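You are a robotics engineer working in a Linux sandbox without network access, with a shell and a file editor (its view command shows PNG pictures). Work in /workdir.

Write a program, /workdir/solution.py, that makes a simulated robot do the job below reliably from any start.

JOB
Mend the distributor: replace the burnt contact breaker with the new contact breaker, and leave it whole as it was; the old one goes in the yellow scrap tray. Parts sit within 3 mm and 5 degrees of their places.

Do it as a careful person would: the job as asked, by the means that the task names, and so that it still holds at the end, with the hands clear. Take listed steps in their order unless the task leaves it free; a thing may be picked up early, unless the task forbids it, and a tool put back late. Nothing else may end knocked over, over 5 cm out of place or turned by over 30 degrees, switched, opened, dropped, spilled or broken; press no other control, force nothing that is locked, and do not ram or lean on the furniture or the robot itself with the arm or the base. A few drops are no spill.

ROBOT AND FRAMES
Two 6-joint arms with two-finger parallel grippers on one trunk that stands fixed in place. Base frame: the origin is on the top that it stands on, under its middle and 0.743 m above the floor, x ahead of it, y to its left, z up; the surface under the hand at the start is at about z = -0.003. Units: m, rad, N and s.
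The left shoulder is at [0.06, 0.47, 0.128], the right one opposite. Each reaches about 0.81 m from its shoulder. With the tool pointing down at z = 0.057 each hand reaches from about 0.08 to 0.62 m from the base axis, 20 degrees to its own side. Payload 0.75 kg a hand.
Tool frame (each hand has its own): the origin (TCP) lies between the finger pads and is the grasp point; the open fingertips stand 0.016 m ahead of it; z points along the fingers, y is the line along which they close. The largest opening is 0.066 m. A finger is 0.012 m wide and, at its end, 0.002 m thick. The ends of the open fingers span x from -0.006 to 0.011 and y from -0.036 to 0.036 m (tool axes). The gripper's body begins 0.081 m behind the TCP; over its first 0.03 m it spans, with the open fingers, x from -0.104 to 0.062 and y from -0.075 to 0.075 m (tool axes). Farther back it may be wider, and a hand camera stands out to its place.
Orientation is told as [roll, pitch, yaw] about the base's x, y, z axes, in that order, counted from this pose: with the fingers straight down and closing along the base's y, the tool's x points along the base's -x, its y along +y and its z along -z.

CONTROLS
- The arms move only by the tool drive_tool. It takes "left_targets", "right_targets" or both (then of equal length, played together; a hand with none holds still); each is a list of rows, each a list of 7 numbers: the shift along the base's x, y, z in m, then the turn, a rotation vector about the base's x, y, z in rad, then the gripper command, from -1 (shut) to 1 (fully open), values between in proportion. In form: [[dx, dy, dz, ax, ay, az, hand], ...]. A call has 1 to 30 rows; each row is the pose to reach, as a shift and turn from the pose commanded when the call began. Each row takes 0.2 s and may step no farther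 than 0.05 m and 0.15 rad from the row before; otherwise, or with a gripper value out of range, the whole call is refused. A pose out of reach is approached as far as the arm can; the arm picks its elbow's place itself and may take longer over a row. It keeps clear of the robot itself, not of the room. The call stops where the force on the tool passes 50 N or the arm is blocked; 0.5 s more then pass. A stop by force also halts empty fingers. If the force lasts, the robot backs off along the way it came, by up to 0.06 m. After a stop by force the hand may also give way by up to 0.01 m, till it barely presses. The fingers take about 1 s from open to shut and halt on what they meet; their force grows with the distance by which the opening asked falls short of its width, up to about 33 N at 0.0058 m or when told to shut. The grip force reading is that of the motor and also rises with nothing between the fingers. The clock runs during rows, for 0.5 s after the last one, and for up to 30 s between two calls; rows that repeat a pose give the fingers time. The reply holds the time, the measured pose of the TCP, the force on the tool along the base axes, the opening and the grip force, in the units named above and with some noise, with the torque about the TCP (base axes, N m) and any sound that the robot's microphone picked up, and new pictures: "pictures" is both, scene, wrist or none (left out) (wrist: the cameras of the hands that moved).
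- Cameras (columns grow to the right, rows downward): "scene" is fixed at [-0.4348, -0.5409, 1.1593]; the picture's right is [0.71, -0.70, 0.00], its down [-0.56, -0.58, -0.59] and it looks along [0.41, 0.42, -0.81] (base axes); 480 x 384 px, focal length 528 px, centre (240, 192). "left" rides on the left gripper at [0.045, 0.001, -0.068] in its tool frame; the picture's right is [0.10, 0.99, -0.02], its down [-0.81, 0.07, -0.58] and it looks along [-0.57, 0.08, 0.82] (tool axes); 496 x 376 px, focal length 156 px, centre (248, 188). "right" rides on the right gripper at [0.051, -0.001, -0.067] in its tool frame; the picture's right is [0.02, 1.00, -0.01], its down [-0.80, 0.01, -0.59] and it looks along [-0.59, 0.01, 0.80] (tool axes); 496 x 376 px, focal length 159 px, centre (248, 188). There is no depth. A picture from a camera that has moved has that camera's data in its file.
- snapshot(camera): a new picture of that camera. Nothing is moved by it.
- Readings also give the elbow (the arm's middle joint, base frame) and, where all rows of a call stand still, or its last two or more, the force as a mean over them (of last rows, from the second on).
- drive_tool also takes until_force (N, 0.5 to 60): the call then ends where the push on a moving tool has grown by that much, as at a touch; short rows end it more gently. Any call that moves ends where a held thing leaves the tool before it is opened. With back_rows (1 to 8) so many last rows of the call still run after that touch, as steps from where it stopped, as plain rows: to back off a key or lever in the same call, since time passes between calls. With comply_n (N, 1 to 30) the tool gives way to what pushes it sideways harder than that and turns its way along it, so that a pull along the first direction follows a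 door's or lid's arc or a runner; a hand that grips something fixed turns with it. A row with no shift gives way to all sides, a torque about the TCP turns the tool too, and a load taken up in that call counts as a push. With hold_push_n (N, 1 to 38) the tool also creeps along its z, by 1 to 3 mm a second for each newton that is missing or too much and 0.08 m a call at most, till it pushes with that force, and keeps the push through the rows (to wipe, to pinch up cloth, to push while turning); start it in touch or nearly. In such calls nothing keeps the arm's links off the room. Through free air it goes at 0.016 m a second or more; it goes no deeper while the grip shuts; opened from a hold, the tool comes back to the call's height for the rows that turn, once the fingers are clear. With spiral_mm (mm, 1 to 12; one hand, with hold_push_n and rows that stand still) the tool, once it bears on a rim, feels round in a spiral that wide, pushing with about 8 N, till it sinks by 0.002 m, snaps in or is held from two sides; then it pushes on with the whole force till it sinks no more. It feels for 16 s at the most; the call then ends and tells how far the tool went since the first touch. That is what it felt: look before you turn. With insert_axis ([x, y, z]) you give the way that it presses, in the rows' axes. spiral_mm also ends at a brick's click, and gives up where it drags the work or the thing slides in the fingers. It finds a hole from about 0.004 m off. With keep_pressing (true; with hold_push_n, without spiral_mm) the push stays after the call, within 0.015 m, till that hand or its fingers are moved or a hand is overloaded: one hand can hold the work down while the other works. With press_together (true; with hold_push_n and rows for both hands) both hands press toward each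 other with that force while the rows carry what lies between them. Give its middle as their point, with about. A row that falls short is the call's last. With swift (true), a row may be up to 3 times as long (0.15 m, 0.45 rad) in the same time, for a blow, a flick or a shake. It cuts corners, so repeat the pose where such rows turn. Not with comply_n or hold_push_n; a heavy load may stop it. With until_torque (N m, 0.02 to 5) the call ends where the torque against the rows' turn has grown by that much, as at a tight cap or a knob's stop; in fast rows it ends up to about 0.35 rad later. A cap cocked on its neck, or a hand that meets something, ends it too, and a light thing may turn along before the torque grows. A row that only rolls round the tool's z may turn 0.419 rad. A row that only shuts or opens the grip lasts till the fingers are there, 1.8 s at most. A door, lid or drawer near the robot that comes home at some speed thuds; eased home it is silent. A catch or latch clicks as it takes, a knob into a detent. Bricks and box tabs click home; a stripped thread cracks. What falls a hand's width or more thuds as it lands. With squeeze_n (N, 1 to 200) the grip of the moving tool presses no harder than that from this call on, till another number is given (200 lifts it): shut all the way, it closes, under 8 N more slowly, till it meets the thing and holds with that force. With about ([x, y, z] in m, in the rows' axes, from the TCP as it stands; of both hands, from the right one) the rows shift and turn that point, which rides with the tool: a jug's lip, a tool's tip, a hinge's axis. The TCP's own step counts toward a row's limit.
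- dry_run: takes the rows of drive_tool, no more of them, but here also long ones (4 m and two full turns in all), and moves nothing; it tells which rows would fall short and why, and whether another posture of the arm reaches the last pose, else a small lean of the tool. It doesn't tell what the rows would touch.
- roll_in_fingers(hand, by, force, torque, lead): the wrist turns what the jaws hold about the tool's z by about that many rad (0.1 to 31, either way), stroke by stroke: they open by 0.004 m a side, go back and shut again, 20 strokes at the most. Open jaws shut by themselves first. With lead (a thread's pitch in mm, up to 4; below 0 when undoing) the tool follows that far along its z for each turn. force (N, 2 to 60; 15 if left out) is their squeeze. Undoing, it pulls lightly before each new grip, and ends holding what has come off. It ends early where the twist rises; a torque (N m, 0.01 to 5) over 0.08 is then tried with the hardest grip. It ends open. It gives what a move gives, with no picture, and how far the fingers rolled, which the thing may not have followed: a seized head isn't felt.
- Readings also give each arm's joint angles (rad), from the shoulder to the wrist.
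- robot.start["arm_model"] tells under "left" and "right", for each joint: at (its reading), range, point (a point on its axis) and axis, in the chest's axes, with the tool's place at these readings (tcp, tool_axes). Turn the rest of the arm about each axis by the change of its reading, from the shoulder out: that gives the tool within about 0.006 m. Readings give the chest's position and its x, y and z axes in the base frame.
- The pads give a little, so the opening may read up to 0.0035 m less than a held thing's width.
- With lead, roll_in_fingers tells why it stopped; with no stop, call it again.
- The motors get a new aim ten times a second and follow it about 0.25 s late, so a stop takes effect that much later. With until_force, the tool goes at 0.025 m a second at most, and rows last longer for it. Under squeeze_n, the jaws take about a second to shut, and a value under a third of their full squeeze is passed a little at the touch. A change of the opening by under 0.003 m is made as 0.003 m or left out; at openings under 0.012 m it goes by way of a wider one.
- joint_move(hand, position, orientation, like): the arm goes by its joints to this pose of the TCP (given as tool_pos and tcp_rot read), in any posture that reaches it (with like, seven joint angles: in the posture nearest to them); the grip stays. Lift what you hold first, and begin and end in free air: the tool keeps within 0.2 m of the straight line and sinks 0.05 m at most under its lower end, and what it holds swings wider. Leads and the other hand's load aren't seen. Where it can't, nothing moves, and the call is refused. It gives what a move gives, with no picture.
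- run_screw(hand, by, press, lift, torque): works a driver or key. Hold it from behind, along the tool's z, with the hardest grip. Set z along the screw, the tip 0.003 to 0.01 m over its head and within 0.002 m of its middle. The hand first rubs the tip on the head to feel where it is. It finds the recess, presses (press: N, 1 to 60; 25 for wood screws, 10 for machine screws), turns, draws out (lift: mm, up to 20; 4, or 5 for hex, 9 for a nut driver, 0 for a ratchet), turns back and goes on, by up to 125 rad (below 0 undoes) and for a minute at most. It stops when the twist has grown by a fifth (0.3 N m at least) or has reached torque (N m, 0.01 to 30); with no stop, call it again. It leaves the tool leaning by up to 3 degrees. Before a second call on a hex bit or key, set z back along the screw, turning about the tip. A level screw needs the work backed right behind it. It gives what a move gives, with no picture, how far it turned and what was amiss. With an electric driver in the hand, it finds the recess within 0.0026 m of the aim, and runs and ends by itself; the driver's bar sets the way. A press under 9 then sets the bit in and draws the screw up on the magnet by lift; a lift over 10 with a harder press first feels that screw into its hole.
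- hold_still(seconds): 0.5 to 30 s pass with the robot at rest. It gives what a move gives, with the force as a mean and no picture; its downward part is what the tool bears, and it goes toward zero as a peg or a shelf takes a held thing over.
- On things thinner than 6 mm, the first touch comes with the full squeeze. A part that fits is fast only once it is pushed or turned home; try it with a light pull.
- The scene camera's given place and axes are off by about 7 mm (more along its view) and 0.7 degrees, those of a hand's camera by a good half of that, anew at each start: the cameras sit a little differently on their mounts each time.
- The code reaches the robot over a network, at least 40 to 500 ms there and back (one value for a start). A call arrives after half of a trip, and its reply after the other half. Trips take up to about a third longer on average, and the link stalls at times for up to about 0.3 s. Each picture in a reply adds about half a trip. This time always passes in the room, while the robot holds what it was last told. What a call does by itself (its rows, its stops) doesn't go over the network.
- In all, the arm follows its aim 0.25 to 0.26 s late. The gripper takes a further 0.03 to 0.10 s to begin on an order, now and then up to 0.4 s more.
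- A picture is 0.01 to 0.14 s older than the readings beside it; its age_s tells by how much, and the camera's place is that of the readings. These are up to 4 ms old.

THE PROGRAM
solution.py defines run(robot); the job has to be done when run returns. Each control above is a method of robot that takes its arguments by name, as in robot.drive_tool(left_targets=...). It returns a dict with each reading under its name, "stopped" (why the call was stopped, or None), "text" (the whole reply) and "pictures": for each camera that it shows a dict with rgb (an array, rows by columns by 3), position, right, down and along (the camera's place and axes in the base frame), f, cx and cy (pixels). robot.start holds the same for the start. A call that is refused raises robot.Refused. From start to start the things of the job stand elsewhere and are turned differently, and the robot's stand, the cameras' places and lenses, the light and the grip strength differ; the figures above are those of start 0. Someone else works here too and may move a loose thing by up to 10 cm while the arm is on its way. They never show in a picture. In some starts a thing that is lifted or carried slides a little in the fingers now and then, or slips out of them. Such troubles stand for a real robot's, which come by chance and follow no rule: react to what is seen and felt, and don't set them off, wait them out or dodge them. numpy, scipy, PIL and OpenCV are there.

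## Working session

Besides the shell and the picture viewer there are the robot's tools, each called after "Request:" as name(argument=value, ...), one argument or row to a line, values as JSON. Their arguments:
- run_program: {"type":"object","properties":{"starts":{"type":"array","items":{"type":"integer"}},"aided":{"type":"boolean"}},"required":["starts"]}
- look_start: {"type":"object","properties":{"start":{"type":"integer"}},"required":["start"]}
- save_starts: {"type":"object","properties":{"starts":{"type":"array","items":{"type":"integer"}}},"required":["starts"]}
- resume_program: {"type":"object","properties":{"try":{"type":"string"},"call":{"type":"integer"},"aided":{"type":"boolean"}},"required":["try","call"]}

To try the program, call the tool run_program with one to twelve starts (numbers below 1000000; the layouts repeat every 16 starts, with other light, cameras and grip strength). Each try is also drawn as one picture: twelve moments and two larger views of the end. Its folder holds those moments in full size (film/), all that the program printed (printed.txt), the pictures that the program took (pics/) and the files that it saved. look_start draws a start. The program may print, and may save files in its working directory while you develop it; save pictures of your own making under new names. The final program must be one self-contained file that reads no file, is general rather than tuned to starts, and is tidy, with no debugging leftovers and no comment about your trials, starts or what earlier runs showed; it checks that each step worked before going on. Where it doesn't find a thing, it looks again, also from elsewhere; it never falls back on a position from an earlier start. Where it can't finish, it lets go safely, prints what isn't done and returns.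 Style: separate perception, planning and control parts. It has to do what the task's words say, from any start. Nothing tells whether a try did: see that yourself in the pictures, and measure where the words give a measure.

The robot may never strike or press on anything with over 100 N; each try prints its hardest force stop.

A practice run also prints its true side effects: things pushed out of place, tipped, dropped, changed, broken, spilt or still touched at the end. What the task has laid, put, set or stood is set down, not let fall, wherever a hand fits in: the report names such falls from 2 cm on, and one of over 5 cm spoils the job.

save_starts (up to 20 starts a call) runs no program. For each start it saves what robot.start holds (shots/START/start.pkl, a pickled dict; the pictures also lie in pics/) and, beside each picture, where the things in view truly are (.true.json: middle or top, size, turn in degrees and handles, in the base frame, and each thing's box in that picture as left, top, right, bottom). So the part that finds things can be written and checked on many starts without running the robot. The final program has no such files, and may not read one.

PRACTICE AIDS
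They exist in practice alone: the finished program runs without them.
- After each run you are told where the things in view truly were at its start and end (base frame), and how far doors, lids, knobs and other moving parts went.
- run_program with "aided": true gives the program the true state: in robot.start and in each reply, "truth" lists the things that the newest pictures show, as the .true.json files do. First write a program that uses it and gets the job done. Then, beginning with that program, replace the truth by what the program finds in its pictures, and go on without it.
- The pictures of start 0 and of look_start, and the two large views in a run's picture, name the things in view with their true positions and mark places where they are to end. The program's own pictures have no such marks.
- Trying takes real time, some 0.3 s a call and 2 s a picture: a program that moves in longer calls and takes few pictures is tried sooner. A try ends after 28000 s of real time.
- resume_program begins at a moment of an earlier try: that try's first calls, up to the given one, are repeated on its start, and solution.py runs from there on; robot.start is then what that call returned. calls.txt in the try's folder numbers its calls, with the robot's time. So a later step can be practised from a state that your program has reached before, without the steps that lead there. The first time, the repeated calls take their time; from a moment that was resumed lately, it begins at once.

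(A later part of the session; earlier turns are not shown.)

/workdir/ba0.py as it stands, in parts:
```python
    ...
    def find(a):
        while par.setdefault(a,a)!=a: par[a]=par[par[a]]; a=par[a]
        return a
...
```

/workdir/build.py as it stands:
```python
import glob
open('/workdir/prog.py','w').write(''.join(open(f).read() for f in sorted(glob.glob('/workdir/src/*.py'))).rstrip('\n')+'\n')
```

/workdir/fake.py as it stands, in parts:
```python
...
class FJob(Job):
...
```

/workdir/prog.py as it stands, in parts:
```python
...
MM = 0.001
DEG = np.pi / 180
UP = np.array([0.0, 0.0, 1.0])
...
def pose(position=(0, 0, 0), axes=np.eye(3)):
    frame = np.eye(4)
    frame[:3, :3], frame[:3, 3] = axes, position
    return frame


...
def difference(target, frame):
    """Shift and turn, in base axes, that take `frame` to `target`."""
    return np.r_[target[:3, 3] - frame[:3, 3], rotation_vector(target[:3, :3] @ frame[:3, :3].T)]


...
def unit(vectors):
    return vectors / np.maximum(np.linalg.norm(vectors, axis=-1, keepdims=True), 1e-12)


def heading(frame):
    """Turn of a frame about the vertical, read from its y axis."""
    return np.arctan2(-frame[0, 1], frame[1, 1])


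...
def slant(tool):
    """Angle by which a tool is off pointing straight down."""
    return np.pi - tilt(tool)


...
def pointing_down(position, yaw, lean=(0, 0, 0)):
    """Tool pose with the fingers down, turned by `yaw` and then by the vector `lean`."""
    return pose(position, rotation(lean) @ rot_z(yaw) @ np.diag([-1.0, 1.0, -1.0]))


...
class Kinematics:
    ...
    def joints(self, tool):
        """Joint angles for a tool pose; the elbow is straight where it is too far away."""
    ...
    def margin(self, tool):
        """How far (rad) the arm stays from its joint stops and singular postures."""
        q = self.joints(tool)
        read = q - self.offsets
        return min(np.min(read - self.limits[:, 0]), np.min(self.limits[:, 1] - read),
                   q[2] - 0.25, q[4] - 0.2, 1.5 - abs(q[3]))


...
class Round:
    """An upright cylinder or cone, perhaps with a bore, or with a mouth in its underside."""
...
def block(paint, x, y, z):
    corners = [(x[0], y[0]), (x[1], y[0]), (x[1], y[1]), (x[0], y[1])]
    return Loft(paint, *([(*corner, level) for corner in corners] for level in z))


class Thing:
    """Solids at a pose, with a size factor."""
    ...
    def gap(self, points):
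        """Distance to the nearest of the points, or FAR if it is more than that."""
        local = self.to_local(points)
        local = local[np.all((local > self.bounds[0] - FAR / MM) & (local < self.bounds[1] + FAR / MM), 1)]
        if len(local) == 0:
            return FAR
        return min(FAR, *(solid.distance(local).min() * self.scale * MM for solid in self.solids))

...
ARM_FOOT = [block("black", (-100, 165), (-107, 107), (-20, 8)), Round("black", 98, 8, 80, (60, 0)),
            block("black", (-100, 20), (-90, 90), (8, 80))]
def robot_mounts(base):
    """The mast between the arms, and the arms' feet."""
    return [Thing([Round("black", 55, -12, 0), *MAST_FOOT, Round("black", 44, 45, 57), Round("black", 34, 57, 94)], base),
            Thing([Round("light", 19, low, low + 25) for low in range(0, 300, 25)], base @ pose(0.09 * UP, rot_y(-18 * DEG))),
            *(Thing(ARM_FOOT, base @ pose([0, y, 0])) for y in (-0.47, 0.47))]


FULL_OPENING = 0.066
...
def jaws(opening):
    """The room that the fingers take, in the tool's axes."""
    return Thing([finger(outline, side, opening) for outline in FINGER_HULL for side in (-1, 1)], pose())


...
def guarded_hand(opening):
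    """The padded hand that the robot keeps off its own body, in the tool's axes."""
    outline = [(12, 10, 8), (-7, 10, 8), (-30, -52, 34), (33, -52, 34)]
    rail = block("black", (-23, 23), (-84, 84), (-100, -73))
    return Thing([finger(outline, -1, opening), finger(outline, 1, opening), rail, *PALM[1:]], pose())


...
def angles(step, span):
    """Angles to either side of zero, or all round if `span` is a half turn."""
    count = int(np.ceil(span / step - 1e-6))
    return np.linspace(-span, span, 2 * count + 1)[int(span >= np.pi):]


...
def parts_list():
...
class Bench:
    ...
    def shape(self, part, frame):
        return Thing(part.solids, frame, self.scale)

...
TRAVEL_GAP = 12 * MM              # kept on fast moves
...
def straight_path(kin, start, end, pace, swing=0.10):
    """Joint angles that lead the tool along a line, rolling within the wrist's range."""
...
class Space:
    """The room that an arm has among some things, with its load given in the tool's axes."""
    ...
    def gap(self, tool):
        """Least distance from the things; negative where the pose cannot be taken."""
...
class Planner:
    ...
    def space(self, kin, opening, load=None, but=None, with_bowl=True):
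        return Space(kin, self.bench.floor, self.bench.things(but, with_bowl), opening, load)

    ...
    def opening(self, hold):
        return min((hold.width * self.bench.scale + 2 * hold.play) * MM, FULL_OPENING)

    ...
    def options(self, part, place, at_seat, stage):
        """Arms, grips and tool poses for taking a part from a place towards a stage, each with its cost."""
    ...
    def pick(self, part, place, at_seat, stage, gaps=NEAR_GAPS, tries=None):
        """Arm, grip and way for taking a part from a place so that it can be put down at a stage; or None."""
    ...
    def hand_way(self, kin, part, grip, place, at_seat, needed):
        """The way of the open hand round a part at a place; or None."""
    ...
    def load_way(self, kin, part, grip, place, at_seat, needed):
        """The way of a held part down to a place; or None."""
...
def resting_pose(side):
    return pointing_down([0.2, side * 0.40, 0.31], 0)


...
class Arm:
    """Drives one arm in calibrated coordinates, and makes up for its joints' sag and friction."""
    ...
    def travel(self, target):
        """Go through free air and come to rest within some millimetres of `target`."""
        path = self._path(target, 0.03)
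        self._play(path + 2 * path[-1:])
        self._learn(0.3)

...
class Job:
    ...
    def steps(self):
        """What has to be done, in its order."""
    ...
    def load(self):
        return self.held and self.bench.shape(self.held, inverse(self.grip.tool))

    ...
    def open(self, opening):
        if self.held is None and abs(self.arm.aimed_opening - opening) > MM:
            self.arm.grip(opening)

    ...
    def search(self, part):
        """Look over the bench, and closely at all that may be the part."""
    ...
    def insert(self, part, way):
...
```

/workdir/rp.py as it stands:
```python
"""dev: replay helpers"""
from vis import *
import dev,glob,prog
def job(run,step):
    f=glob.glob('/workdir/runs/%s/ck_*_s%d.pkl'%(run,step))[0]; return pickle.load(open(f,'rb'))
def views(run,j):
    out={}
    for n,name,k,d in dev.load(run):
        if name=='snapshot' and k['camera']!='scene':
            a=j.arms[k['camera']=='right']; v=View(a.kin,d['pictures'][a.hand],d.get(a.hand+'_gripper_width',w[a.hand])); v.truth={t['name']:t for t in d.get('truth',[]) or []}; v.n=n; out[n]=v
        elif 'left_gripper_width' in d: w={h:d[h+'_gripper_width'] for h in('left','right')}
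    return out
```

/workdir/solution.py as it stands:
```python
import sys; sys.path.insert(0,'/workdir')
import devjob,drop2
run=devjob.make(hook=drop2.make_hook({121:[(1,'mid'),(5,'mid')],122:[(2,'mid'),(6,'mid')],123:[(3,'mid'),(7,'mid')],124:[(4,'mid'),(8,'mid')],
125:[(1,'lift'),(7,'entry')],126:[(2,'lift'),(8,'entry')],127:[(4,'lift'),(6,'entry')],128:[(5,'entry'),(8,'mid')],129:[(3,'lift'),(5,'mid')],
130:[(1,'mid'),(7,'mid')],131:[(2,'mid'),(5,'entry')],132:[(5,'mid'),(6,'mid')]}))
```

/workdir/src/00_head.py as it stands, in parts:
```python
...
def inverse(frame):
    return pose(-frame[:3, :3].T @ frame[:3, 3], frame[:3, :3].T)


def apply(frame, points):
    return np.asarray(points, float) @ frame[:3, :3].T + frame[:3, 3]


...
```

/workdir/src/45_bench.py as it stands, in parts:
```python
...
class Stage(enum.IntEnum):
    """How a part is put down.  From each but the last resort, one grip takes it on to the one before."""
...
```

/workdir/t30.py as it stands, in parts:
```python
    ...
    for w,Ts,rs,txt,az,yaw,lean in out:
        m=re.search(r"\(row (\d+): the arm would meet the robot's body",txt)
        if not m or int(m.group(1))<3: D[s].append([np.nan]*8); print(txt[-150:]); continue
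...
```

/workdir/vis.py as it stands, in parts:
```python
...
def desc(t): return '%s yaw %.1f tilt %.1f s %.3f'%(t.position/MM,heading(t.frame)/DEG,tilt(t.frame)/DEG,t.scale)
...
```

```bash
cd /workdir && ./lg 036_start129 690 729 f | grep 'fallen\|choose' | cut -c1-200; ./lg 036_start121 660 729 f | grep 'fallen\|choose' | cut -c1-200; ls runs/036_start12[19]; cat t60.py; cat t44.py; cat fake.py
```

```text
#693   choose_way LYING [ 107.99 -156.00   12.01] yaw 31 lean 41 cpu 0.4
#695   choose_way LYING [ 108.17 -155.73    9.42] yaw 33 lean 38 cpu 0.3
#697   choose_way LYING [ 108.11 -155.68    9.36] yaw 33 lean 38 cpu 0.4
#729   fallen new breaker 4 views [ 106.62 -157.42   -0.94] yaw -130.4 tilt 88.9 c [  98.97 -161.81   -0.71] score 2.06 cpu 39
#664   choose_way LYING [ 69.28 185.47  12.98] yaw -31 lean 1 cpu 0.4
#677   choose_way LYING [ 67.34 185.22  15.39] yaw -33 lean 5 cpu 0.6
#679   choose_way LYING [ 67.31 185.18  15.43] yaw -33 lean 5 cpu 0.5
#716   fallen new breaker 4 views [ 76.53 180.01   1.38] yaw -132.0 tilt 94.8 c [ 69.28 183.81   0.71] score 1.92 cpu 41
runs/036_start121:
calls.txt
ck_64_s1.pkl
film.png
out.txt
printed.txt
solution.py

runs/036_start129:
calls.txt
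ck_138_s2.pkl
ck_64_s1.pkl
film.png
out.txt
printed.txt
solution.py
import time,sys
from rp import *
from fake import FJob
j0=job(sys.argv[1],99); b=j0.bench
for p,q in zip(b.parts,parts_list()): p.holds=q.holds
j=FJob(j0.arms,b); j.log=[]; t=time.time(); pl=j.planner; part=b.cap
try: j.take_off(b.cap)
except StepFailed as e: print(e)
print(''.join(j.log),time.time()-t)
from fake import *
rng=np.random.default_rng(int(sys.argv[1]))
for n,arms,b in benches():
    if str(n) not in sys.argv[2:]: continue
    j=FJob(arms,b); j.log=[]
    for name,st in j.steps()[1:5]: st()
    for part,(name,st) in zip((b.breaker,b.shield,b.rotor,b.cap),j.steps()[5:]):
        rests=[resting_on(x) for x in part.flanks] if rng.random()<.6 else [resting_on(UP)] if part is not b.cap else [resting_on(x) for x in part.flanks]
        R=rests[rng.integers(len(rests))]
        while 1:
            t=b.shape(part,pose([rng.uniform(0,.22),rng.uniform(-.2,.3),0],rot_z(rng.uniform(0,7)))@R); t=t.at(shifted(t.frame,UP*(b.floor-t.outline[:,2].min())))
            if min(min(o.gap(t.outline),t.gap(o.outline)) for o in b.things(part))>.003: break
        part.thing=t; j.log=[]; t0=time.time(); part.fallen=True
        try: st()
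        except StepFailed as e: j.log.append('FAILED %s'%e); part.thing=b.shape(part,part.seat); part.seated=True; j.held=None; [setattr(a,'goal',resting_pose(a.side)) for a in j.arms]
        print(n,desc(t)[:-8],'gap %.0f'%(min(o.gap(t.outline) for o in b.things(part))/MM),'%.0fs'%(time.time()-t0),''.join(j.log),flush=True)
"""offline dry run of planning: no pictures, ideal arm"""
from vis import *
import time,sys,prog,traceback
class FArm:
    def __init__(s,a):
        s.kin=a.kin; s.hand=a.hand; s.side=a.side; s.goal=resting_pose(a.side); s.opening=s.aimed_opening=FULL_OPENING; s.clicked=s.holding=True; s.dist=0; s.slow=0; s.n=0
    tool=property(lambda s:s.goal); meant=property(lambda s:s.kin.joints(s.goal))
    def travel(s,T): assert s.kin.margin(T)>0; s.dist+=np.linalg.norm(difference(T,s.goal)[:3]); s.goal=T; s.n+=1
    def move(s,T,p): s.travel(T)
    def creep(s,T,steer=True,resistance=5):
        d=difference(T,s.goal)[:3]; s.slow+=np.linalg.norm(d)
        if s.kin.margin(T)<0: print('    !! creep out of reach',T[:3,3],s.kin.margin(T))
        s.goal=T
        if s.job.held and d[2]<0 and sys._getframe(1).f_code.co_name in('put','set_down','insert') and s.job.way is not None and T[2,3]<s.job.way.end[2,3]-.001: s.goal=s.job.way.end; return False
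        return True
    def line_up(s,way,p,t): s.creep(way.gate)
    def relax(s): pass
    def seek(s): pass
    def press(s,f): s.clicked=True
    def look(s,load=None): return None
    def grip(s,w,**k):
        s.aimed_opening=w; s.opening=w if w>0 else s.job.last.hold.width*s.job.bench.scale*MM
class FJob(Job):
    way=None
    def __init__(s,arms,bench):
        s.arms=[FArm(a) for a in arms]
        for a in s.arms: a.job=s
        s.arm=s.held=s.grip=None; s.tries_in_grip=0; s.bench=bench; s.planner=Planner(bench,[a.kin for a in arms])
        bench.measure=lambda *a:True; bench.seems_gone=lambda *a:False; bench.has_moved=lambda *a:False
    def check_grip(s): return 0
    def seating(s,p): s.look_round(p); return True,True
    def look_round(s,p,*a):
        v=super().look_round(p,*a)
        if len(v)<3 and not a: print('    !! views',len(v))
        return v
    def reach_round(s,part,grip,way):
        s.last=grip; s.way=None
        s.log.append('%s[%s w%.0f l%.0f r%.0f h%.0f]'%(part.name[:3],s.arm.hand[0],grip.hold.width,slant(way.end)/DEG,s.arm.kin.joints(way.end)[5]/DEG,np.linalg.norm(difference(way.hover,way.entry)[:3])/MM)); super().reach_round(part,grip,way)
    def choose_way(s,o):
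        r=super().choose_way(o); w=s.way=r[1]; x='>%d(%.0f,%.0f l%.0f r%.0f h%.0f) '%(r[0],*(w.end[:2,3]/MM),slant(w.end)/DEG,s.arm.kin.joints(w.end)[5]/DEG,np.linalg.norm(difference(w.hover,w.entry)[:3])/MM); s.log+=[x]*(x!=s.log[-1]); return r
def benches():
    import os
    if not os.path.exists('benches.pkl'):
        B={}
        for n,arms,k in surveys():
            for v in k['V']: v.kin.lens=(v.focal,v.centre,v.size); v.locate()
            b=Bench(k['V'],k['cloud']); B[n]=(arms,b.cap.thing.frame,b.scale,b.leaflet,b.tray.thing,b.breaker.thing.frame,b.mounts[0].frame); print(n,b.mounts[0].position/MM,desc(b.cap.thing))
        a,cf,s_,leaf,tr,bf,mf=B[32]; dl=pose([.273,.213,-.009],rot_z(0))@inverse(pose([.314-.005,.116,-.004]))
        B[44]=(a,pose([.083,.066,.082],rot_z(-87*DEG)),1.04,leaf.at(dl@leaf.frame),Thing(tray(126,89),pose([.077,-.185,-.009],rot_z(-117*DEG))),pose([.142,.019,-.009],rot_z(-73*DEG)),pose())
        pickle.dump(B,open('benches.pkl','wb'))
    for n,(arms,cf,s,leaf,tr,bf,mf) in pickle.load(open('benches.pkl','rb')).items():
        b=Bench.__new__(Bench); prog.find_seated_cap=lambda v:Thing(CAP,cf,s); prog.find_leaflet=lambda *a:leaf; prog.find_tray=lambda *a:tr; prog.find_mast=lambda *a:mf
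        b.spot_tray=lambda v:setattr(b.tray,'thing',tr); b.spot_breaker=lambda v:setattr(b.breaker,'thing',b.shape(b.breaker,bf)); b.__init__([],None); yield n,arms,b
if __name__=='__main__':
  for n,arms,b in benches():
    if len(sys.argv)>1 and str(n) not in sys.argv[1:]: continue
    j=FJob(arms,b); j.log=[]; t=time.time()
    try:
        for name,st in j.steps()[1:]: st()
        j.let_go()
    except StepFailed as e: j.log.append('FAILED %s: %s'%(name,e))
    print(n,'%.0fs'%(time.time()-t),'fast %.1f m in %d, slow %.2f'%tuple(sum(getattr(a,k) for a in j.arms) for k in('dist','n','slow')),''.join(j.log),flush=True)
```

```bash
cd /workdir && python build.py && cat rp.py && cat > t75.py <<'E'
import time,sys,re
from rp import *
from fake import FJob
import prog
def rebuild(run):
    j0=job(run,1); b=j0.bench
    for p,q in zip(b.parts,parts_list()): p.holds=q.holds
    j=FJob(j0.arms,b); j.log=[]
    for name,st in j.steps()[1:5]: st()
    print(''.join(j.log)); j.log=[]
    return j,b
if __name__=='__main__':
  for run,pos,c,sg in (('036_start129',[106.62,-157.42,-0.94],[98.97,-161.81,-0.71],1),('036_start121',[76.53,180.01,1.38],[69.28,183.81,0.71],1)):
    j,b=rebuild(run); part=b.breaker; pl=j.planner
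    for sg in (1,-1):
        z=unit(np.subtract(c,pos)); x=sg*unit(np.cross(z,UP)); R=np.c_[x,np.cross(z,x),z]
        part.thing=b.shape(part,pose(np.array(pos)*MM,R)); part.fallen=True
        print(run,sg,desc(part.thing),part.thing.centre/MM,'lowest',(part.thing.lowest-b.floor)/MM)
        for st in Stage:
            pl.places_tried=0; t=time.time()
            o=list(pl.options(part,part.thing.frame,False,st)); r=pl.pick(part,part.thing.frame,False,st)
            print('  ',st.name,len(o),r and (r[1].hold.width,slant(r[2].end)/DEG),pl.places_tried,'%.0fs'%(time.time()-t))
E
python t75.py
```

```text
"""dev: replay helpers"""
from vis import *
import dev,glob,prog
def job(run,step):
    f=glob.glob('/workdir/runs/%s/ck_*_s%d.pkl'%(run,step))[0]; return pickle.load(open(f,'rb'))
def views(run,j):
    out={}
    for n,name,k,d in dev.load(run):
        if name=='snapshot' and k['camera']!='scene':
            a=j.arms[k['camera']=='right']; v=View(a.kin,d['pictures'][a.hand],d.get(a.hand+'_gripper_width',w[a.hand])); v.truth={t['name']:t for t in d.get('truth',[]) or []}; v.n=n; out[n]=v
        elif 'left_gripper_width' in d: w={h:d[h+'_gripper_width'] for h in('left','right')}
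    return out
cap[l w54 l0 r-2 h16]>1(182,283 l0 r-12 h0) rot[l w22 l0 r-2 h0]>1(181,173 l0 r7 h0) dus[l w55 l0 r-2 h0]>1(61,267 l0 r-15 h0) bur[r w25 l0 r81 h8]>0(187,-247 l0 r0 h0) 
036_start129 1 [ 106.62 -157.42   -0.94] yaw 119.8 tilt 88.5 s 1.093 [  99.37 -162.45   -0.71] lowest -2.0986468245158556
   GOAL 0 None 0 0s
   STANDING 16 (25.4, np.float64(38.506252016907915)) 1 1s
   LYING 147 (25.4, np.float64(1.4937479830919114)) 3 1s
   OVERTURNED 38 (25.4, np.float64(41.49374798309209)) 3 1s
   ANYHOW 178 (25.4, np.float64(1.4937479830919114)) 0 0s
036_start129 -1 [ 106.62 -157.42   -0.94] yaw -60.2 tilt 88.5 s 1.093 [  98.62 -161.14   -0.71] lowest -2.1356698653025457
   GOAL 0 None 0 0s
   STANDING 16 (25.4, np.float64(38.506252016907915)) 1 0s
   LYING 153 (25.4, np.float64(1.4937479830919114)) 3 1s
   OVERTURNED 38 (25.4, np.float64(41.49374798309209)) 3 1s
   ANYHOW 184 (25.4, np.float64(1.4937479830919114)) 0 0s
cap[l w54 l0 r-3 h16]>1(194,288 l0 r-9 h0) rot[l w22 l0 r-3 h0]>1(146,212 l0 r3 h0) dus[l w55 l0 r-3 h0]>1(57,267 l0 r14 h0) bur[r w25 l0 r90 h16]>0(62,-124 l0 r-0 h0) 
036_start121 1 [ 76.53 180.01   1.38] yaw -117.7 tilt 94.7 s 1.018 [ 68.97 183.18   0.71] lowest -2.4227248403870387
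   GOAL 0 None 0 0s
   STANDING 10 (25.4, np.float64(44.10394337608705)) 1 1s
   LYING 125 (25.4, np.float64(5.320657355420398)) 2 1s
   OVERTURNED 35 None 0 0s
   ANYHOW 149 (25.4, np.float64(5.320657355420398)) 0 0s
036_start121 -1 [ 76.53 180.01   1.38] yaw 62.3 tilt 94.7 s 1.018 [ 69.62 184.42   0.71] lowest -2.5306656742991342
   GOAL 0 None 0 0s
   STANDING 10 None 0 0s
   LYING 135 None 0 0s
   OVERTURNED 35 None 0 0s
   ANYHOW 159 None 0 0s
```

```bash
cd /workdir && cat > t76.py <<'E'
from t75 import *
import collections
for run,pos,c,sg in (('036_start121',[76.53,180.01,1.38],[69.28,183.81,0.71],-1),):
    j,b=rebuild(run); part=b.breaker; pl=j.planner
    z=unit(np.subtract(c,pos)); x=sg*unit(np.cross(z,UP)); R=np.c_[x,np.cross(z,x),z]
    part.thing=b.shape(part,pose(np.array(pos)*MM,R)); part.fallen=True; place=part.thing.frame
    C=collections.Counter()
    for kin,grip,tool,cost in sorted(pl.options(part,place,False,Stage.ANYHOW),key=lambda o:o[-1]):
        as_held = tool @ inverse(grip.tool); needed=1.5*MM
        g=jaws(round(pl.opening(grip.hold), 3)).gap(apply(inverse(tool), part.thing.outline))
        hw=pl.hand_way(kin, part, grip, as_held, False, needed); lw=pl.load_way(kin, part, grip, as_held, False, needed)
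        C[g>MM,bool(hw),bool(lw)]+=1
        if sum(C.values())<4:
            sp=pl.space(kin,pl.opening(grip.hold),b.shape(part,inverse(grip.tool)),part)
            print(g,sp.gap(tool),[(round(t.gap(part.thing.outline)/MM),round(part.thing.gap(t.outline)/MM)) for t in sp.things])
    print(C)
    print([desc(p.thing) for p in b.parts])
E
python t76.py; grep 'measure\|has_moved' runs/036_start129/out.txt | tail -5 | cut -c1-200; grep 'choose_way' runs/036_start129/out.txt | cut -c1-100;  grep 'choose_way' runs/036_start121/out.txt | cut -c1-100
```

```text
cap[l w54 l0 r-3 h16]>1(194,288 l0 r-9 h0) rot[l w22 l0 r-3 h0]>1(146,212 l0 r3 h0) dus[l w55 l0 r-3 h0]>1(57,267 l0 r14 h0) bur[r w25 l0 r90 h16]>0(62,-124 l0 r-0 h0) 
0.004073920609436051 -1 [(45, 45), (45, 45), (45, 45), (45, 45), (37, 33), (45, 45), (43, 45), (45, 45), (45, 45), (45, 45), (45, 45), (43, 38), (45, 45), (45, 45)]
0.004073920609436051 -1 [(45, 45), (45, 45), (45, 45), (45, 45), (37, 33), (45, 45), (43, 45), (45, 45), (45, 45), (45, 45), (45, 45), (43, 38), (45, 45), (45, 45)]
0.00407392060943608 -1 [(45, 45), (45, 45), (45, 45), (45, 45), (37, 33), (45, 45), (43, 45), (45, 45), (45, 45), (45, 45), (45, 45), (43, 38), (45, 45), (45, 45)]
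Counter({(np.True_, False, False): 159})
['[191.44 290.00  -3.04] yaw -60.0 tilt 0.0 s 1.018', '[145.02 215.45  -3.04] yaw -90.0 tilt 0.0 s 1.018', '[ 57.99 270.00  -3.04] yaw -120.0 tilt 0.0 s 1.018', '[  63.00 -127.72    0.96] yaw -0.0 tilt 0.0 s 1.018', '[ 76.53 180.01   1.38] yaw 62.3 tilt 94.7 s 1.018', '[  62.30 -127.72   -3.04] yaw 87.4 tilt 0.0 s 0.985']
#675   has_moved new breaker False TRUE [  93.00 -158.00   -7.00] yaw 180.0 tilt 180
#729   measure new breaker True [ 106.62 -157.42   -0.94] yaw -130.4 tilt 88.9 TRUE [  92.00 -162.00   -8.00] yaw -56.0 tilt 90
#729   has_moved cap False TRUE [175.00 284.00  -7.00] yaw -60.0 tilt 0
#729   has_moved burnt breaker False TRUE [ 179.00 -249.00   -2.00] yaw -30.0 tilt 0
#729   has_moved scrap tray False TRUE [ 179.00 -251.00   -7.00] yaw -103.0 tilt 0
#115   choose_way STANDING [181.46 282.02  47.37] yaw -45 lean 0 cpu 0.4
#122   choose_way STANDING [181.49 281.88  47.33] yaw -45 lean 0 cpu 0.3
#184   choose_way STANDING [180.48 172.06  11.63] yaw -76 lean 0 cpu 0.2
#192   choose_way STANDING [180.45 171.99  11.52] yaw -76 lean 0 cpu 0.2
#378   choose_way STANDING [ 58.76 267.44  20.04] yaw -105 lean 0 cpu 0.1
#384   choose_way STANDING [ 60.30 267.05  20.26] yaw -75 lean 0 cpu 0.1
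#447   choose_way GOAL [ 186.85 -247.35   18.44] yaw 61 lean 0 cpu 0.0
#457   choose_way GOAL [ 186.86 -247.25   18.37] yaw 61 lean 0 cpu 0.0
#522   choose_way GOAL [141.80  26.42 113.62] yaw 1 lean 1 cpu 0.2
#627   choose_way OVERTURNED [  99.81 -156.03   11.35] yaw 91 lean 0 cpu 0.7
#629   choose_way OVERTURNED [  99.82 -156.01   11.32] yaw 91 lean 0 cpu 0.6
#693   choose_way LYING [ 107.99 -156.00   12.01] yaw 31 lean 41 cpu 0.4
#695   choose_way LYING [ 108.17 -155.73    9.42] yaw 33 lean 38 cpu 0.3
#697   choose_way LYING [ 108.11 -155.68    9.36] yaw 33 lean 38 cpu 0.4
#109   choose_way STANDING [194.10 287.31  48.08] yaw -45 lean 0 cpu 0.4
#227   choose_way STANDING [192.93 287.64  46.79] yaw -60 lean 0 cpu 0.5
#232   choose_way STANDING [193.07 287.48  46.71] yaw -60 lean 1 cpu 0.4
#292   choose_way STANDING [146.14 211.53  15.55] yaw -75 lean 0 cpu 0.2
#305   choose_way STANDING [146.12 211.42  15.34] yaw -75 lean 0 cpu 0.1
#369   choose_way STANDING [ 56.93 266.82  19.54] yaw -105 lean 0 cpu 0.1
#377   choose_way STANDING [ 56.95 266.40  19.33] yaw -105 lean 0 cpu 0.1
#450   choose_way GOAL [  62.35 -125.43   19.10] yaw 90 lean 0 cpu 0.0
#461   choose_way GOAL [  62.35 -125.34   19.32] yaw 90 lean 0 cpu 0.0
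#538   choose_way GOAL [101.08  74.53 107.65] yaw -15 lean 1 cpu 0.2
#664   choose_way LYING [ 69.28 185.47  12.98] yaw -31 lean 1 cpu 0.4
#677   choose_way LYING [ 67.34 185.22  15.39] yaw -33 lean 5 cpu 0.6
#679   choose_way LYING [ 67.31 185.18  15.43] yaw -33 lean 5 cpu 0.5
```

```bash
cd /workdir && cat dev.py | head -60; grep -l dry_run e*.py; grep -n "dry_run" -B12 -A8 $(grep -l dry_run e*.py | tail -1) | head -60; grep -h "out of reach" runs/025_start0/out.txt runs/033_start104/out.txt | cut -c1-250 | head
```

```text
"""dev only: records replies, keeps printing out of the tool reply"""
import sys, pickle, traceback, time, numpy as np
class Rec:
    def __init__(s,robot):
        s.r=robot; s.start=robot.start; s.Refused=robot.Refused; s.n=0; s.f=open('log.pk','wb'); s.truth={}; s.t=0; s._rec('start',{},robot.start)
    def _rec(s,name,k,d):
        pickle.dump((s.n,name,k,d),s.f); s.f.flush(); s.t=d.get('time_s',s.t)
        for t in d.get('truth',[]) or []: s.truth[t['name']]=t
        ex=[l for l in d.get('text','').split('\n') if not l.startswith(('left_','right_','chest','time_s')) and 'joints allow' not in l and l.strip()]
        if ex and name not in('snapshot',): print(f'   #{s.n} t={s.t} {name}:',' | '.join(ex)[:260])
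    def __getattr__(s,name):
        def call(**k):
            d=getattr(s.r,name)(**k); s.n+=1; s._rec(name,k,d); return d
        return call
def wrap_run(fn):
    def run(robot):
        so=sys.stdout; sys.stdout=open('out.txt','w',buffering=1); t=time.time()
        np.set_printoptions(precision=2,suppress=True,floatmode='fixed',linewidth=220)
        try: res=fn(Rec(robot))
        except Exception: res=traceback.format_exc()[-600:]; print(traceback.format_exc())
        sys.stdout=so; print(res,'real %.0f s'%(time.time()-t))
    return run
def load(run):
    L=[];f=open(f'/workdir/runs/{run}/log.pk','rb')
    while True:
        try: L.append(pickle.load(f))
        except EOFError: return L
   #292 t=1045.2 drive_tool: left hand out of reach, approached as far as the arm can: row 14 (row 14: the arm would meet the robot's body; short by 0.005 m and 0.105 rad)
   #97 t=701.2 drive_tool: left hand out of reach, approached as far as the arm can: row 2 (row 2: the arm would meet the robot's body; short by 0.003 m and 0.0 rad)
```

```bash
cd /workdir && cat > e70.py <<'E'
import sys; sys.path.insert(0,'/workdir')
from prog import *
import pickle,re
def run(robot):
    arm=Arm(robot,'left'); Arm(robot,'right').travel(resting_pose(-1)); arm.travel(resting_pose(1)); kin=arm.kin; out=[]
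    for x,y,yaw in itertools.product((-.06,-.02,.02,.06,.10,.14,.18,.22),(.20,.24,.28,.32,.36),angles(30*DEG,np.pi)):
        top=pointing_down([x,y,.30],yaw)
        if kin.margin(top)<.02: continue
        T=[kin.tool(q) for q in straight_path(kin,kin.joints(arm.command),kin.joints(top),.2,1.0)]
        T+=[t for t in (pointing_down([x,y,z],yaw) for z in np.r_[.27,.24,.21,np.arange(.19,-.001,-.01)])]
        ok=[kin.margin(t)>.02 for t in T]+[False]; T=T[:ok.index(False)]
        if not T: continue
        r=robot.dry_run(left_targets=[[*map(float,difference(t,arm.command)),1.0] for t in T[:30]])
        out.append((x,y,yaw,T,r['text']))
    pickle.dump((kin,out),open('/workdir/own.pkl','wb')); print(len(out),out[0][-1],out[-20][-1])
E
cp e70.py solution.py
```

```text
(no output)
```

Request:
run_program(
  starts=[0],
  aided=true,
)

```text
start 0: the program ran to its end; ended at 107 s after 464 calls; force stops 0; side effects: none; picture: runs/037_start0/film.png
truly, at the start (base frame, m): contact breaker middle [0.006, -0.133, 0.005], turned -175.0 degrees; distributor cap middle [0.114, 0.064, 0.123], turned -89.0 degrees; yellow scrap tray top [0.147, -0.219, 0.001], turned -98.0 degrees; distributor leaflet middle [0.314, 0.116, 0.128], turned -85.0 degrees; scrap tray middle [0.147, -0.219, 0.01], turned -98.0 degrees; mainshaft leaflet middle [0.549, 0.095, 0.128], turned 95.0 degrees
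truly, at the end (base frame, m): contact breaker middle [0.006, -0.133, 0.005], turned -175.0 degrees; distributor cap middle [0.114, 0.064, 0.123], turned -89.0 degrees; yellow scrap tray top [0.147, -0.219, 0.001], turned -98.0 degrees; scrap tray middle [0.147, -0.219, 0.01], turned -98.0 degrees; distributor leaflet middle [0.314, 0.116, 0.128], turned -85.0 degrees
462 every row is in reach every row is in reach
```

```bash
cd /workdir && cat > t77.py <<'E'
from prog import *
import pickle,re
kin,out=pickle.load(open('own.pkl','rb'))
sp=Space(kin,-.02,robot_mounts(pose()),FULL_OPENING)
n=0;fa=0;tot=0
for x,y,yaw,T,text in out:
    m=re.search(r'row (\d+)',text)
    gaps=[sp.gap(t) for t in T]
    if m:
        i=int(m.group(1))-1; g=gaps[i]
        if g>0.004: print('%.2f %.2f yaw %4.0f row %d at'%(x,y,yaw/DEG,i),T[i][:3,3].round(3),'gap %.0f'%(g/MM),kin.joints(T[i]).round(2),text[text.find(':'):][:60]); n+=1
    else: fa+=sum(g<TRAVEL_GAP for g in gaps); tot+=len(gaps)
print(n,fa,tot)
E
python t77.py | cut -c1-200 | tail -70
```

```text
0.06 0.36 yaw  -60 row 14 at [0.06 0.36 0.1 ] gap 4 [-1.57 -0.63  2.45  0.    1.32 -0.52] : row 15, 16, 17, 18, 19, 20, 21, 22, 23, 24, 25 (row 15: th
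0.06 0.36 yaw  -30 row 13 at [0.06 0.36 0.1 ] gap 4 [-1.57 -0.63  2.45  0.    1.32 -1.05] : row 14, 15, 16, 17, 18, 19, 20, 21, 22, 23, 24 (row 14: th
0.06 0.36 yaw    0 row 14 at [0.06 0.36 0.1 ] gap 4 [-1.57 -0.63  2.45  0.    1.32 -1.57] : row 15, 16, 17, 18, 19, 20, 21, 22, 23, 24, 25 (row 15: th
0.06 0.36 yaw   30 row 14 at [0.06 0.36 0.1 ] gap 4 [-1.57 -0.63  2.45  0.    1.32 -2.09] : row 15, 16, 17, 18, 19, 20, 21, 22, 23, 24, 25 (row 15: th
0.06 0.36 yaw   60 row 15 at [0.06 0.36 0.1 ] gap 4 [-1.57 -0.63  2.45  0.    1.32 -2.62] : row 16, 17, 18, 19, 20, 21, 22, 23, 24, 25, 26 (row 16: th
0.06 0.36 yaw  120 row 4 at [0.083 0.367 0.302] gap 44 [-1.35 -0.59  1.75  0.    1.98  2.1 ] : row 5, 6, 7, 8, 9, 10, 11, 12, 13, 14, 15, 16, 17, 18, 19,
0.06 0.36 yaw  150 row 3 at [0.06 0.36 0.3 ] gap 44 [-1.57 -0.58  1.75  0.    1.97  2.09] : row 4, 5, 6, 7, 8, 9, 10, 11, 12, 13, 14, 15, 16, 17, 18, 
0.06 0.36 yaw  180 row 16 at [0.06 0.36 0.1 ] gap 4 [-1.57 -0.63  2.45  0.    1.32  1.57] : row 17, 18, 19, 20, 21, 22, 23, 24, 25, 26, 27 (row 17: th
0.10 0.20 yaw  120 row 4 at [0.116 0.234 0.302] gap 44 [-1.34 -0.16  1.49  0.    1.81  2.23] : row 5, 6, 7, 8, 9, 10, 11, 12, 13, 14, 15, 16, 17, 18, 19,
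0.10 0.20 yaw  150 row 5 at [0.1 0.2 0.3] gap 44 [-1.42 -0.06  1.41 -0.    1.79  2.24] : row 6, 7, 8, 9, 10, 11, 12, 13, 14, 15, 16, 17, 18, 19, 20
0.10 0.24 yaw  120 row 4 at [0.116 0.267 0.302] gap 44 [-1.3  -0.26  1.57  0.    1.83  2.25] : row 5, 6, 7, 8, 9, 10, 11, 12, 13, 14, 15, 16, 17, 18, 19,
0.10 0.24 yaw  150 row 3 at [0.1  0.24 0.3 ] gap 44 [-1.4  -0.19  1.52  0.    1.81  2.27] : row 4, 5, 6, 7, 8, 9, 10, 11, 12, 13, 14, 15, 16, 17, 18, 
0.10 0.28 yaw  120 row 4 at [0.116 0.3   0.302] gap 44 [-1.25 -0.36  1.64  0.    1.87  2.28] : row 5, 6, 7, 8, 9, 10, 11, 12, 13, 14, 15, 16, 17, 18, 19,
0.10 0.28 yaw  150 row 3 at [0.1  0.28 0.3 ] gap 44 [-1.36 -0.31  1.61  0.    1.84  2.3 ] : row 4, 5, 6, 7, 8, 9, 10, 11, 12, 13, 14, 15, 16, 17, 18, 
0.10 0.32 yaw -120 row 20 at [0.1  0.32 0.05] gap 5 [-1.31 -0.31  2.48  0.    0.97  0.78] : row 21, 22, 23, 24, 25, 26 (row 21: the arm would meet the
0.10 0.32 yaw  -30 row 18 at [0.1  0.32 0.05] gap 5 [-1.31 -0.31  2.48  0.    0.97 -0.79] : row 19, 20, 21, 22, 23, 24 (row 19: the arm would meet the
0.10 0.32 yaw    0 row 17 at [0.1  0.32 0.06] gap 6 [-1.31 -0.33  2.46  0.    1.02 -1.31] : row 18, 19, 20, 21, 22, 23, 24 (row 18: the arm would meet
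0.10 0.32 yaw   30 row 18 at [0.1  0.32 0.06] gap 7 [-1.31 -0.33  2.46  0.    1.02 -1.83] : row 19, 20, 21, 22, 23, 24, 25 (row 19: the arm would meet
0.10 0.32 yaw   60 row 19 at [0.1  0.32 0.05] gap 9 [-1.31 -0.31  2.48  0.    0.97 -2.36] : row 20, 21, 22, 23, 24, 25 (row 20: the arm would meet the
0.10 0.32 yaw   90 row 24 at [0.1  0.32 0.01] gap 21 [-1.31 -0.16  2.55  0.    0.75 -2.88] : row 25, 26 (row 25: the arm would meet the robot's body; s
0.10 0.32 yaw  120 row 4 at [0.116 0.334 0.302] gap 44 [-1.18 -0.46  1.69  0.    1.91  2.32] : row 5, 6, 7, 8, 9, 10, 11, 12, 13, 14, 15, 16, 17, 18, 19,
0.10 0.32 yaw  150 row 3 at [0.1  0.32 0.3 ] gap 44 [-1.31 -0.44  1.69 -0.    1.89  2.35] : row 4, 5, 6, 7, 8, 9, 10, 11, 12, 13, 14, 15, 16, 17, 18, 
0.10 0.32 yaw  180 row 20 at [0.1  0.32 0.06] gap 7 [-1.31 -0.33  2.46  0.    1.02  1.83] : row 21, 22, 23, 24, 25, 26, 27 (row 21: the arm would meet
0.10 0.36 yaw -150 row 15 at [0.1  0.36 0.1 ] gap 4 [-1.22 -0.6   2.44  0.    1.3   1.4 ] : row 16, 17, 18, 19, 20, 21, 22, 23, 24, 25, 26 (row 16: th
0.10 0.36 yaw -120 row 15 at [0.1  0.36 0.1 ] gap 4 [-1.22 -0.6   2.44  0.    1.3   0.87] : row 16, 17, 18, 19, 20, 21, 22, 23, 24, 25, 26 (row 16: th
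0.10 0.36 yaw  -90 row 14 at [0.1  0.36 0.1 ] gap 4 [-1.22 -0.6   2.44  0.    1.3   0.35] : row 15, 16, 17, 18, 19, 20, 21, 22, 23, 24, 25 (row 15: th
0.10 0.36 yaw  -60 row 15 at [0.1  0.36 0.09] gap 6 [-1.22 -0.58  2.47  0.    1.25 -0.17] : row 16, 17, 18, 19, 20, 21, 22, 23, 24, 25 (row 16: the ar
0.10 0.36 yaw    0 row 13 at [0.1  0.36 0.1 ] gap 4 [-1.22 -0.6   2.44  0.    1.3  -1.22] : row 14, 15, 16, 17, 18, 19, 20, 21, 22, 23, 24 (row 14: th
0.10 0.36 yaw   30 row 14 at [0.1  0.36 0.1 ] gap 4 [-1.22 -0.6   2.44  0.    1.3  -1.75] : row 15, 16, 17, 18, 19, 20, 21, 22, 23, 24, 25 (row 15: th
0.10 0.36 yaw   60 row 14 at [0.1  0.36 0.1 ] gap 4 [-1.22 -0.6   2.44  0.    1.3  -2.27] : row 15, 16, 17, 18, 19, 20, 21, 22, 23, 24, 25 (row 15: th
0.10 0.36 yaw   90 row 15 at [0.1  0.36 0.1 ] gap 10 [-1.22 -0.6   2.44  0.    1.3  -2.79] : row 16, 17, 18, 19, 20, 21, 22, 23, 24, 25, 26 (row 16: th
0.10 0.36 yaw  120 row 4 at [0.116 0.367 0.302] gap 44 [-1.07 -0.55  1.74  0.    1.96  2.4 ] : row 5, 6, 7, 8, 9, 10, 11, 12, 13, 14, 15, 16, 17, 18, 19,
0.10 0.36 yaw  150 row 3 at [0.1  0.36 0.3 ] gap 44 [-1.22 -0.56  1.74  0.    1.95  2.44] : row 4, 5, 6, 7, 8, 9, 10, 11, 12, 13, 14, 15, 16, 17, 18, 
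0.10 0.36 yaw  180 row 16 at [0.1  0.36 0.1 ] gap 4 [-1.22 -0.6   2.44  0.    1.3   1.92] : row 17, 18, 19, 20, 21, 22, 23, 24, 25, 26, 27 (row 17: th
0.14 0.20 yaw  120 row 4 at [0.15  0.234 0.302] gap 44 [-1.21 -0.13  1.46  0.    1.81  2.35] : row 5, 6, 7, 8, 9, 10, 11, 12, 13, 14, 15, 16, 17, 18, 19,
0.14 0.20 yaw  150 row 5 at [0.14 0.2  0.3 ] gap 44 [-1.28 -0.04  1.38  0.    1.79  2.38] : row 6, 7, 8, 9, 10, 11, 12, 13, 14, 15, 16, 17, 18, 19, 20
0.14 0.24 yaw  120 row 4 at [0.15  0.267 0.302] gap 44 [-1.16 -0.23  1.54  0.    1.83  2.38] : row 5, 6, 7, 8, 9, 10, 11, 12, 13, 14, 15, 16, 17, 18, 19,
0.14 0.24 yaw  150 row 3 at [0.14 0.24 0.3 ] gap 44 [-1.24 -0.16  1.49 -0.    1.81  2.43] : row 4, 5, 6, 7, 8, 9, 10, 11, 12, 13, 14, 15, 16, 17, 18, 
0.14 0.28 yaw  120 row 4 at [0.15  0.3   0.302] gap 44 [-1.09 -0.32  1.61  0.    1.85  2.44] : row 5, 6, 7, 8, 9, 10, 11, 12, 13, 14, 15, 16, 17, 18, 19,
0.14 0.28 yaw  150 row 3 at [0.14 0.28 0.3 ] gap 44 [-1.17 -0.28  1.59 -0.    1.83  2.49] : row 4, 5, 6, 7, 8, 9, 10, 11, 12, 13, 14, 15, 16, 17, 18, 
0.14 0.32 yaw -150 row 21 at [0.14 0.32 0.04] gap 14 [-1.08 -0.21  2.46  0.    0.9   1.54] : row 22, 23, 24, 25, 26 (row 22: the arm would meet the rob
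0.14 0.32 yaw -120 row 22 at [0.14 0.32 0.03] gap 5 [-1.08 -0.18  2.48  0.    0.85  1.01] : row 23, 24, 25, 26 (row 23: the arm would meet the robot's
0.14 0.32 yaw    0 row 19 at [0.14 0.32 0.04] gap 8 [-1.08 -0.21  2.46  0.    0.9  -1.08] : row 20, 21, 22, 23, 24 (row 20: the arm would meet the rob
0.14 0.32 yaw   30 row 20 at [0.14 0.32 0.04] gap 14 [-1.08 -0.21  2.46  0.    0.9  -1.6 ] : row 21, 22, 23, 24, 25 (row 21: the arm would meet the rob
0.14 0.32 yaw   60 row 21 at [0.14 0.32 0.03] gap 8 [-1.08 -0.18  2.48  0.    0.85 -2.13] : row 22, 23, 24, 25 (row 22: the arm would meet the robot's
0.14 0.32 yaw  150 row 3 at [0.14 0.32 0.3 ] gap 44 [-1.08 -0.39  1.66  0.    1.87  2.58] : row 4, 5, 6, 7, 8, 9, 10, 11, 12, 13, 14, 15, 16, 17, 18, 
0.14 0.32 yaw  180 row 22 at [0.14 0.32 0.04] gap 11 [-1.08 -0.21  2.46  0.    0.9   2.06] : row 23, 24, 25, 26, 27 (row 23: the arm would meet the rob
0.14 0.36 yaw  -30 row 14 at [0.14 0.36 0.09] gap 15 [-0.94 -0.49  2.43  0.    1.2  -0.42] : row 15, 16, 17, 18, 19, 20, 21, 22, 23, 24 (row 15: the ar
0.14 0.36 yaw  150 row 3 at [0.14 0.36 0.3 ] gap 44 [-0.94 -0.5   1.72  0.    1.92  2.72] : row 4, 5, 6, 7, 8, 9, 10, 11, 12, 13, 14, 15, 16, 17, 18, 
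0.14 0.36 yaw  180 row 17 at [0.14 0.36 0.09] gap 5 [-0.94 -0.49  2.43  0.    1.2   2.2 ] : row 18, 19, 20, 21, 22, 23, 24, 25, 26, 27 (row 18: the ar
0.18 0.20 yaw  150 row 5 at [0.18 0.2  0.3 ] gap 44 [-1.15  0.01  1.34 -0.    1.79  2.51] : row 6, 7, 8, 9, 10, 11, 12, 13, 14, 15, 16, 17, 18, 19, 20
0.18 0.24 yaw  150 row 3 at [0.18 0.24 0.3 ] gap 44 [-1.09 -0.11  1.45 -0.    1.8   2.58] : row 4, 5, 6, 7, 8, 9, 10, 11, 12, 13, 14, 15, 16, 17, 18, 
0.18 0.28 yaw  150 row 3 at [0.18 0.28 0.3 ] gap 44 [-1.01 -0.22  1.54 -0.    1.82  2.66] : row 4, 5, 6, 7, 8, 9, 10, 11, 12, 13, 14, 15, 16, 17, 18, 
0.18 0.32 yaw  150 row 3 at [0.18 0.32 0.3 ] gap 44 [-0.9  -0.32  1.62  0.    1.85  2.77] : row 4, 5, 6, 7, 8, 9, 10, 11, 12, 13, 14, 15, 16, 17, 18, 
0.18 0.36 yaw -150 row 18 at [0.18 0.36 0.07] gap 16 [-0.74 -0.33  2.41  0.    1.06  1.88] : row 19, 20, 21, 22, 23, 24, 25, 26 (row 19: the arm would 
0.18 0.36 yaw -120 row 18 at [0.18 0.36 0.07] gap 16 [-0.74 -0.33  2.41  0.    1.06  1.35] : row 19, 20, 21, 22, 23, 24, 25, 26 (row 19: the arm would 
0.18 0.36 yaw  -90 row 19 at [0.18 0.36 0.05] gap 10 [-0.74 -0.27  2.46  0.    0.96  0.83] : row 20, 21, 22, 23, 24, 25 (row 20: the arm would meet the
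0.18 0.36 yaw    0 row 18 at [0.18 0.36 0.05] gap 11 [-0.74 -0.27  2.46  0.    0.96 -0.74] : row 19, 20, 21, 22, 23, 24 (row 19: the arm would meet the
0.18 0.36 yaw   30 row 16 at [0.18 0.36 0.07] gap 15 [-0.74 -0.33  2.41  0.    1.06 -1.27] : row 17, 18, 19, 20, 21, 22, 23, 24 (row 17: the arm would 
0.18 0.36 yaw   60 row 17 at [0.18 0.36 0.07] gap 17 [-0.74 -0.33  2.41  0.    1.06 -1.79] : row 18, 19, 20, 21, 22, 23, 24, 25 (row 18: the arm would 
0.18 0.36 yaw   90 row 19 at [0.18 0.36 0.05] gap 13 [-0.74 -0.27  2.46  0.    0.96 -2.31] : row 20, 21, 22, 23, 24, 25 (row 20: the arm would meet the
0.18 0.36 yaw  120 row 24 at [0.18 0.36 0.01] gap 10 [-0.74 -0.13  2.53  0.    0.74 -2.84] : row 25, 26 (row 25: the arm would meet the robot's body; s
0.18 0.36 yaw  150 row 3 at [0.18 0.36 0.3 ] gap 44 [-0.74 -0.41  1.67 -0.    1.88  2.92] : row 4, 5, 6, 7, 8, 9, 10, 11, 12, 13, 14, 15, 16, 17, 18, 
0.18 0.36 yaw  180 row 21 at [0.18 0.36 0.05] gap 15 [-0.74 -0.27  2.46  0.    0.96  2.4 ] : row 22, 23, 24, 25, 26, 27 (row 22: the arm would meet the
0.22 0.20 yaw  150 row 3 at [0.22 0.2  0.3 ] gap 44 [-1.04  0.07  1.28 -0.    1.8   2.63] : row 4, 5, 6, 7, 8, 9, 10, 11, 12, 13, 14, 15, 16, 17, 18, 
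0.22 0.24 yaw  150 row 3 at [0.22 0.24 0.3 ] gap 44 [-0.96 -0.04  1.39 -0.    1.79  2.7 ] : row 4, 5, 6, 7, 8, 9, 10, 11, 12, 13, 14, 15, 16, 17, 18, 
0.22 0.28 yaw  150 row 3 at [0.22 0.28 0.3 ] gap 44 [-0.87 -0.14  1.48  0.    1.8   2.79] : row 4, 5, 6, 7, 8, 9, 10, 11, 12, 13, 14, 15, 16, 17, 18, 
0.22 0.32 yaw  150 row 3 at [0.22 0.32 0.3 ] gap 44 [-0.75 -0.24  1.56 -0.    1.82  2.91] : row 4, 5, 6, 7, 8, 9, 10, 11, 12, 13, 14, 15, 16, 17, 18, 
0.22 0.36 yaw -120 row 25 at [ 0.22  0.36 -0.  ] gap 9 [-0.6   0.02  2.44  0.    0.68  1.49] : row 26 (row 26: the arm would meet the robot's body; short
158 103 6926
```

```bash
cd /workdir && cat > t77.py <<'E'
from prog import *
import pickle,re
kin,out=pickle.load(open('own.pkl','rb'))
B=[];F=[]
for x,y,yaw,T,text in out:
    m=re.search(r'row (\d+)',text)
    if m and "robot's body" not in text:
        if len(B)%50==0: print(text[-120:])
        continue
    if m:
        i=int(m.group(1))-1; B.append(T[i]); F+=T[max(i-3,0):i]
    else: F+=T[-6:]
print(len(B),len(F))
H=guarded_hand(.066).outline
PB=[apply(t,H) for t in B]; PF=[apply(t,H) for t in F]
def show(name,thing):
    gb=np.array([thing.gap(p) for p in PB])/MM; gf=np.array([thing.gap(p) for p in PF])/MM
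    print(name,'blocked gap pct',np.percentile(gb,[0,10,50,90,100]).round(),'free',np.percentile(gf,[0,2,10]).round(),'missed',(gb>0).sum(),'lost',(gf<0).sum())
    return gb
show('foot',Thing(ARM_FOOT,pose([0,.47,0])))
for r,h in itertools.product((105,115,125),(80,90)):
    gb=show('cyl %d %d'%(r,h),Thing([Round('black',r,-20,h,(60,0))],pose([0,.47,0])))
for r,h in itertools.product((100,107,112),(80,)):
    gb=show('box %d %d'%(r,h),Thing([block('black',(-100,60+r),(-r,r),(-20,h))],pose([0,.47,0])))
for i in np.argsort(-gb)[:14]: print(B[i][:3,3].round(3),round(heading(B[i])/DEG),gb[i].round())
E
python t77.py | cut -c1-200
```

```text
t 6 at its end (1 is at the shoulder); short by 0.016 m and 1.501 rad; another posture of the arm reaches the last pose)
t 6 at its end (1 is at the shoulder); short by 0.014 m and 1.431 rad; another posture of the arm reaches the last pose)
t 6 at its end (1 is at the shoulder); short by 0.018 m and 1.868 rad; another posture of the arm reaches the last pose)
t 6 at its end (1 is at the shoulder); short by 0.015 m and 1.536 rad; another posture of the arm reaches the last pose)
t 6 at its end (1 is at the shoulder); short by 0.014 m and 1.484 rad; another posture of the arm reaches the last pose)
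nt 6 at its end (1 is at the shoulder); short by 0.017 m and 1.92 rad; another posture of the arm reaches the last pose)
t 6 at its end (1 is at the shoulder); short by 0.014 m and 1.588 rad; another posture of the arm reaches the last pose)
t 6 at its end (1 is at the shoulder); short by 0.015 m and 1.536 rad; another posture of the arm reaches the last pose)
t 6 at its end (1 is at the shoulder); short by 0.017 m and 1.955 rad; another posture of the arm reaches the last pose)
ear posture reaches the last pose from here; it does with the tool turned by [0.244, 0.07, 0.0] rad about the base axes)
ar posture reaches the last pose from here; it does with the tool turned by [0.192, 0.192, 0.0] rad about the base axes)
ar posture reaches the last pose from here; it does with the tool turned by [0.14, -0.227, 0.0] rad about the base axes)
t 6 at its end (1 is at the shoulder); short by 0.017 m and 2.025 rad; another posture of the arm reaches the last pose)
106 1950
foot blocked gap pct [-23.  -7.   6.  11.  22.] free [-20.  -4.  10.] missed 76 lost 73
cyl 105 80 blocked gap pct [-8. -4.  5. 10. 41.] free [-4.  3. 13.] missed 74 lost 14
cyl 105 90 blocked gap pct [-14. -10.  -0.   5.  37.] free [-8. -0.  7.] missed 30 lost 46
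cyl 115 80 blocked gap pct [-14. -10.  -1.  10.  31.] free [-11.  -5.   5.] missed 39 lost 96
cyl 115 90 blocked gap pct [-18. -14.  -6.  -0.  28.] free [-14.  -7.   1.] missed 8 lost 179
cyl 125 80 blocked gap pct [-21. -17.  -5.  10.  22.] free [-18. -10.  -2.] missed 36 lost 280
cyl 125 90 blocked gap pct [-24. -20. -11.  -0.  18.] free [-21. -15.  -6.] missed 4 lost 361
box 100 80 blocked gap pct [-30. -12.  -0.  10.  20.] free [-26. -12.  -0.] missed 47 lost 197
box 107 80 blocked gap pct [-35. -17.  -4.  10.  13.] free [-32. -18.  -4.] missed 35 lost 294
box 112 80 blocked gap pct [-38. -20.  -6.  10.  10.] free [-34. -21.  -7.] missed 32 lost 337
[-0.02  0.36  0.1 ] 0 10.0
[-0.02  0.36  0.1 ] -30 10.0
[0.02 0.36 0.1 ] -150 10.0
[-0.02  0.36  0.1 ] 180 10.0
[-0.02  0.36  0.1 ] -60 10.0
[-0.02  0.36  0.1 ] -90 10.0
[0.06 0.36 0.1 ] 30 10.0
[0.06 0.36 0.1 ] 60 10.0
[0.02 0.36 0.1 ] 180 10.0
[0.02 0.36 0.1 ] 60 10.0
[0.02 0.36 0.1 ] 30 10.0
[0.02 0.36 0.1 ] 0 10.0
[0.02 0.36 0.1 ] -30 10.0
[0.02 0.36 0.1 ] -60 10.0
```

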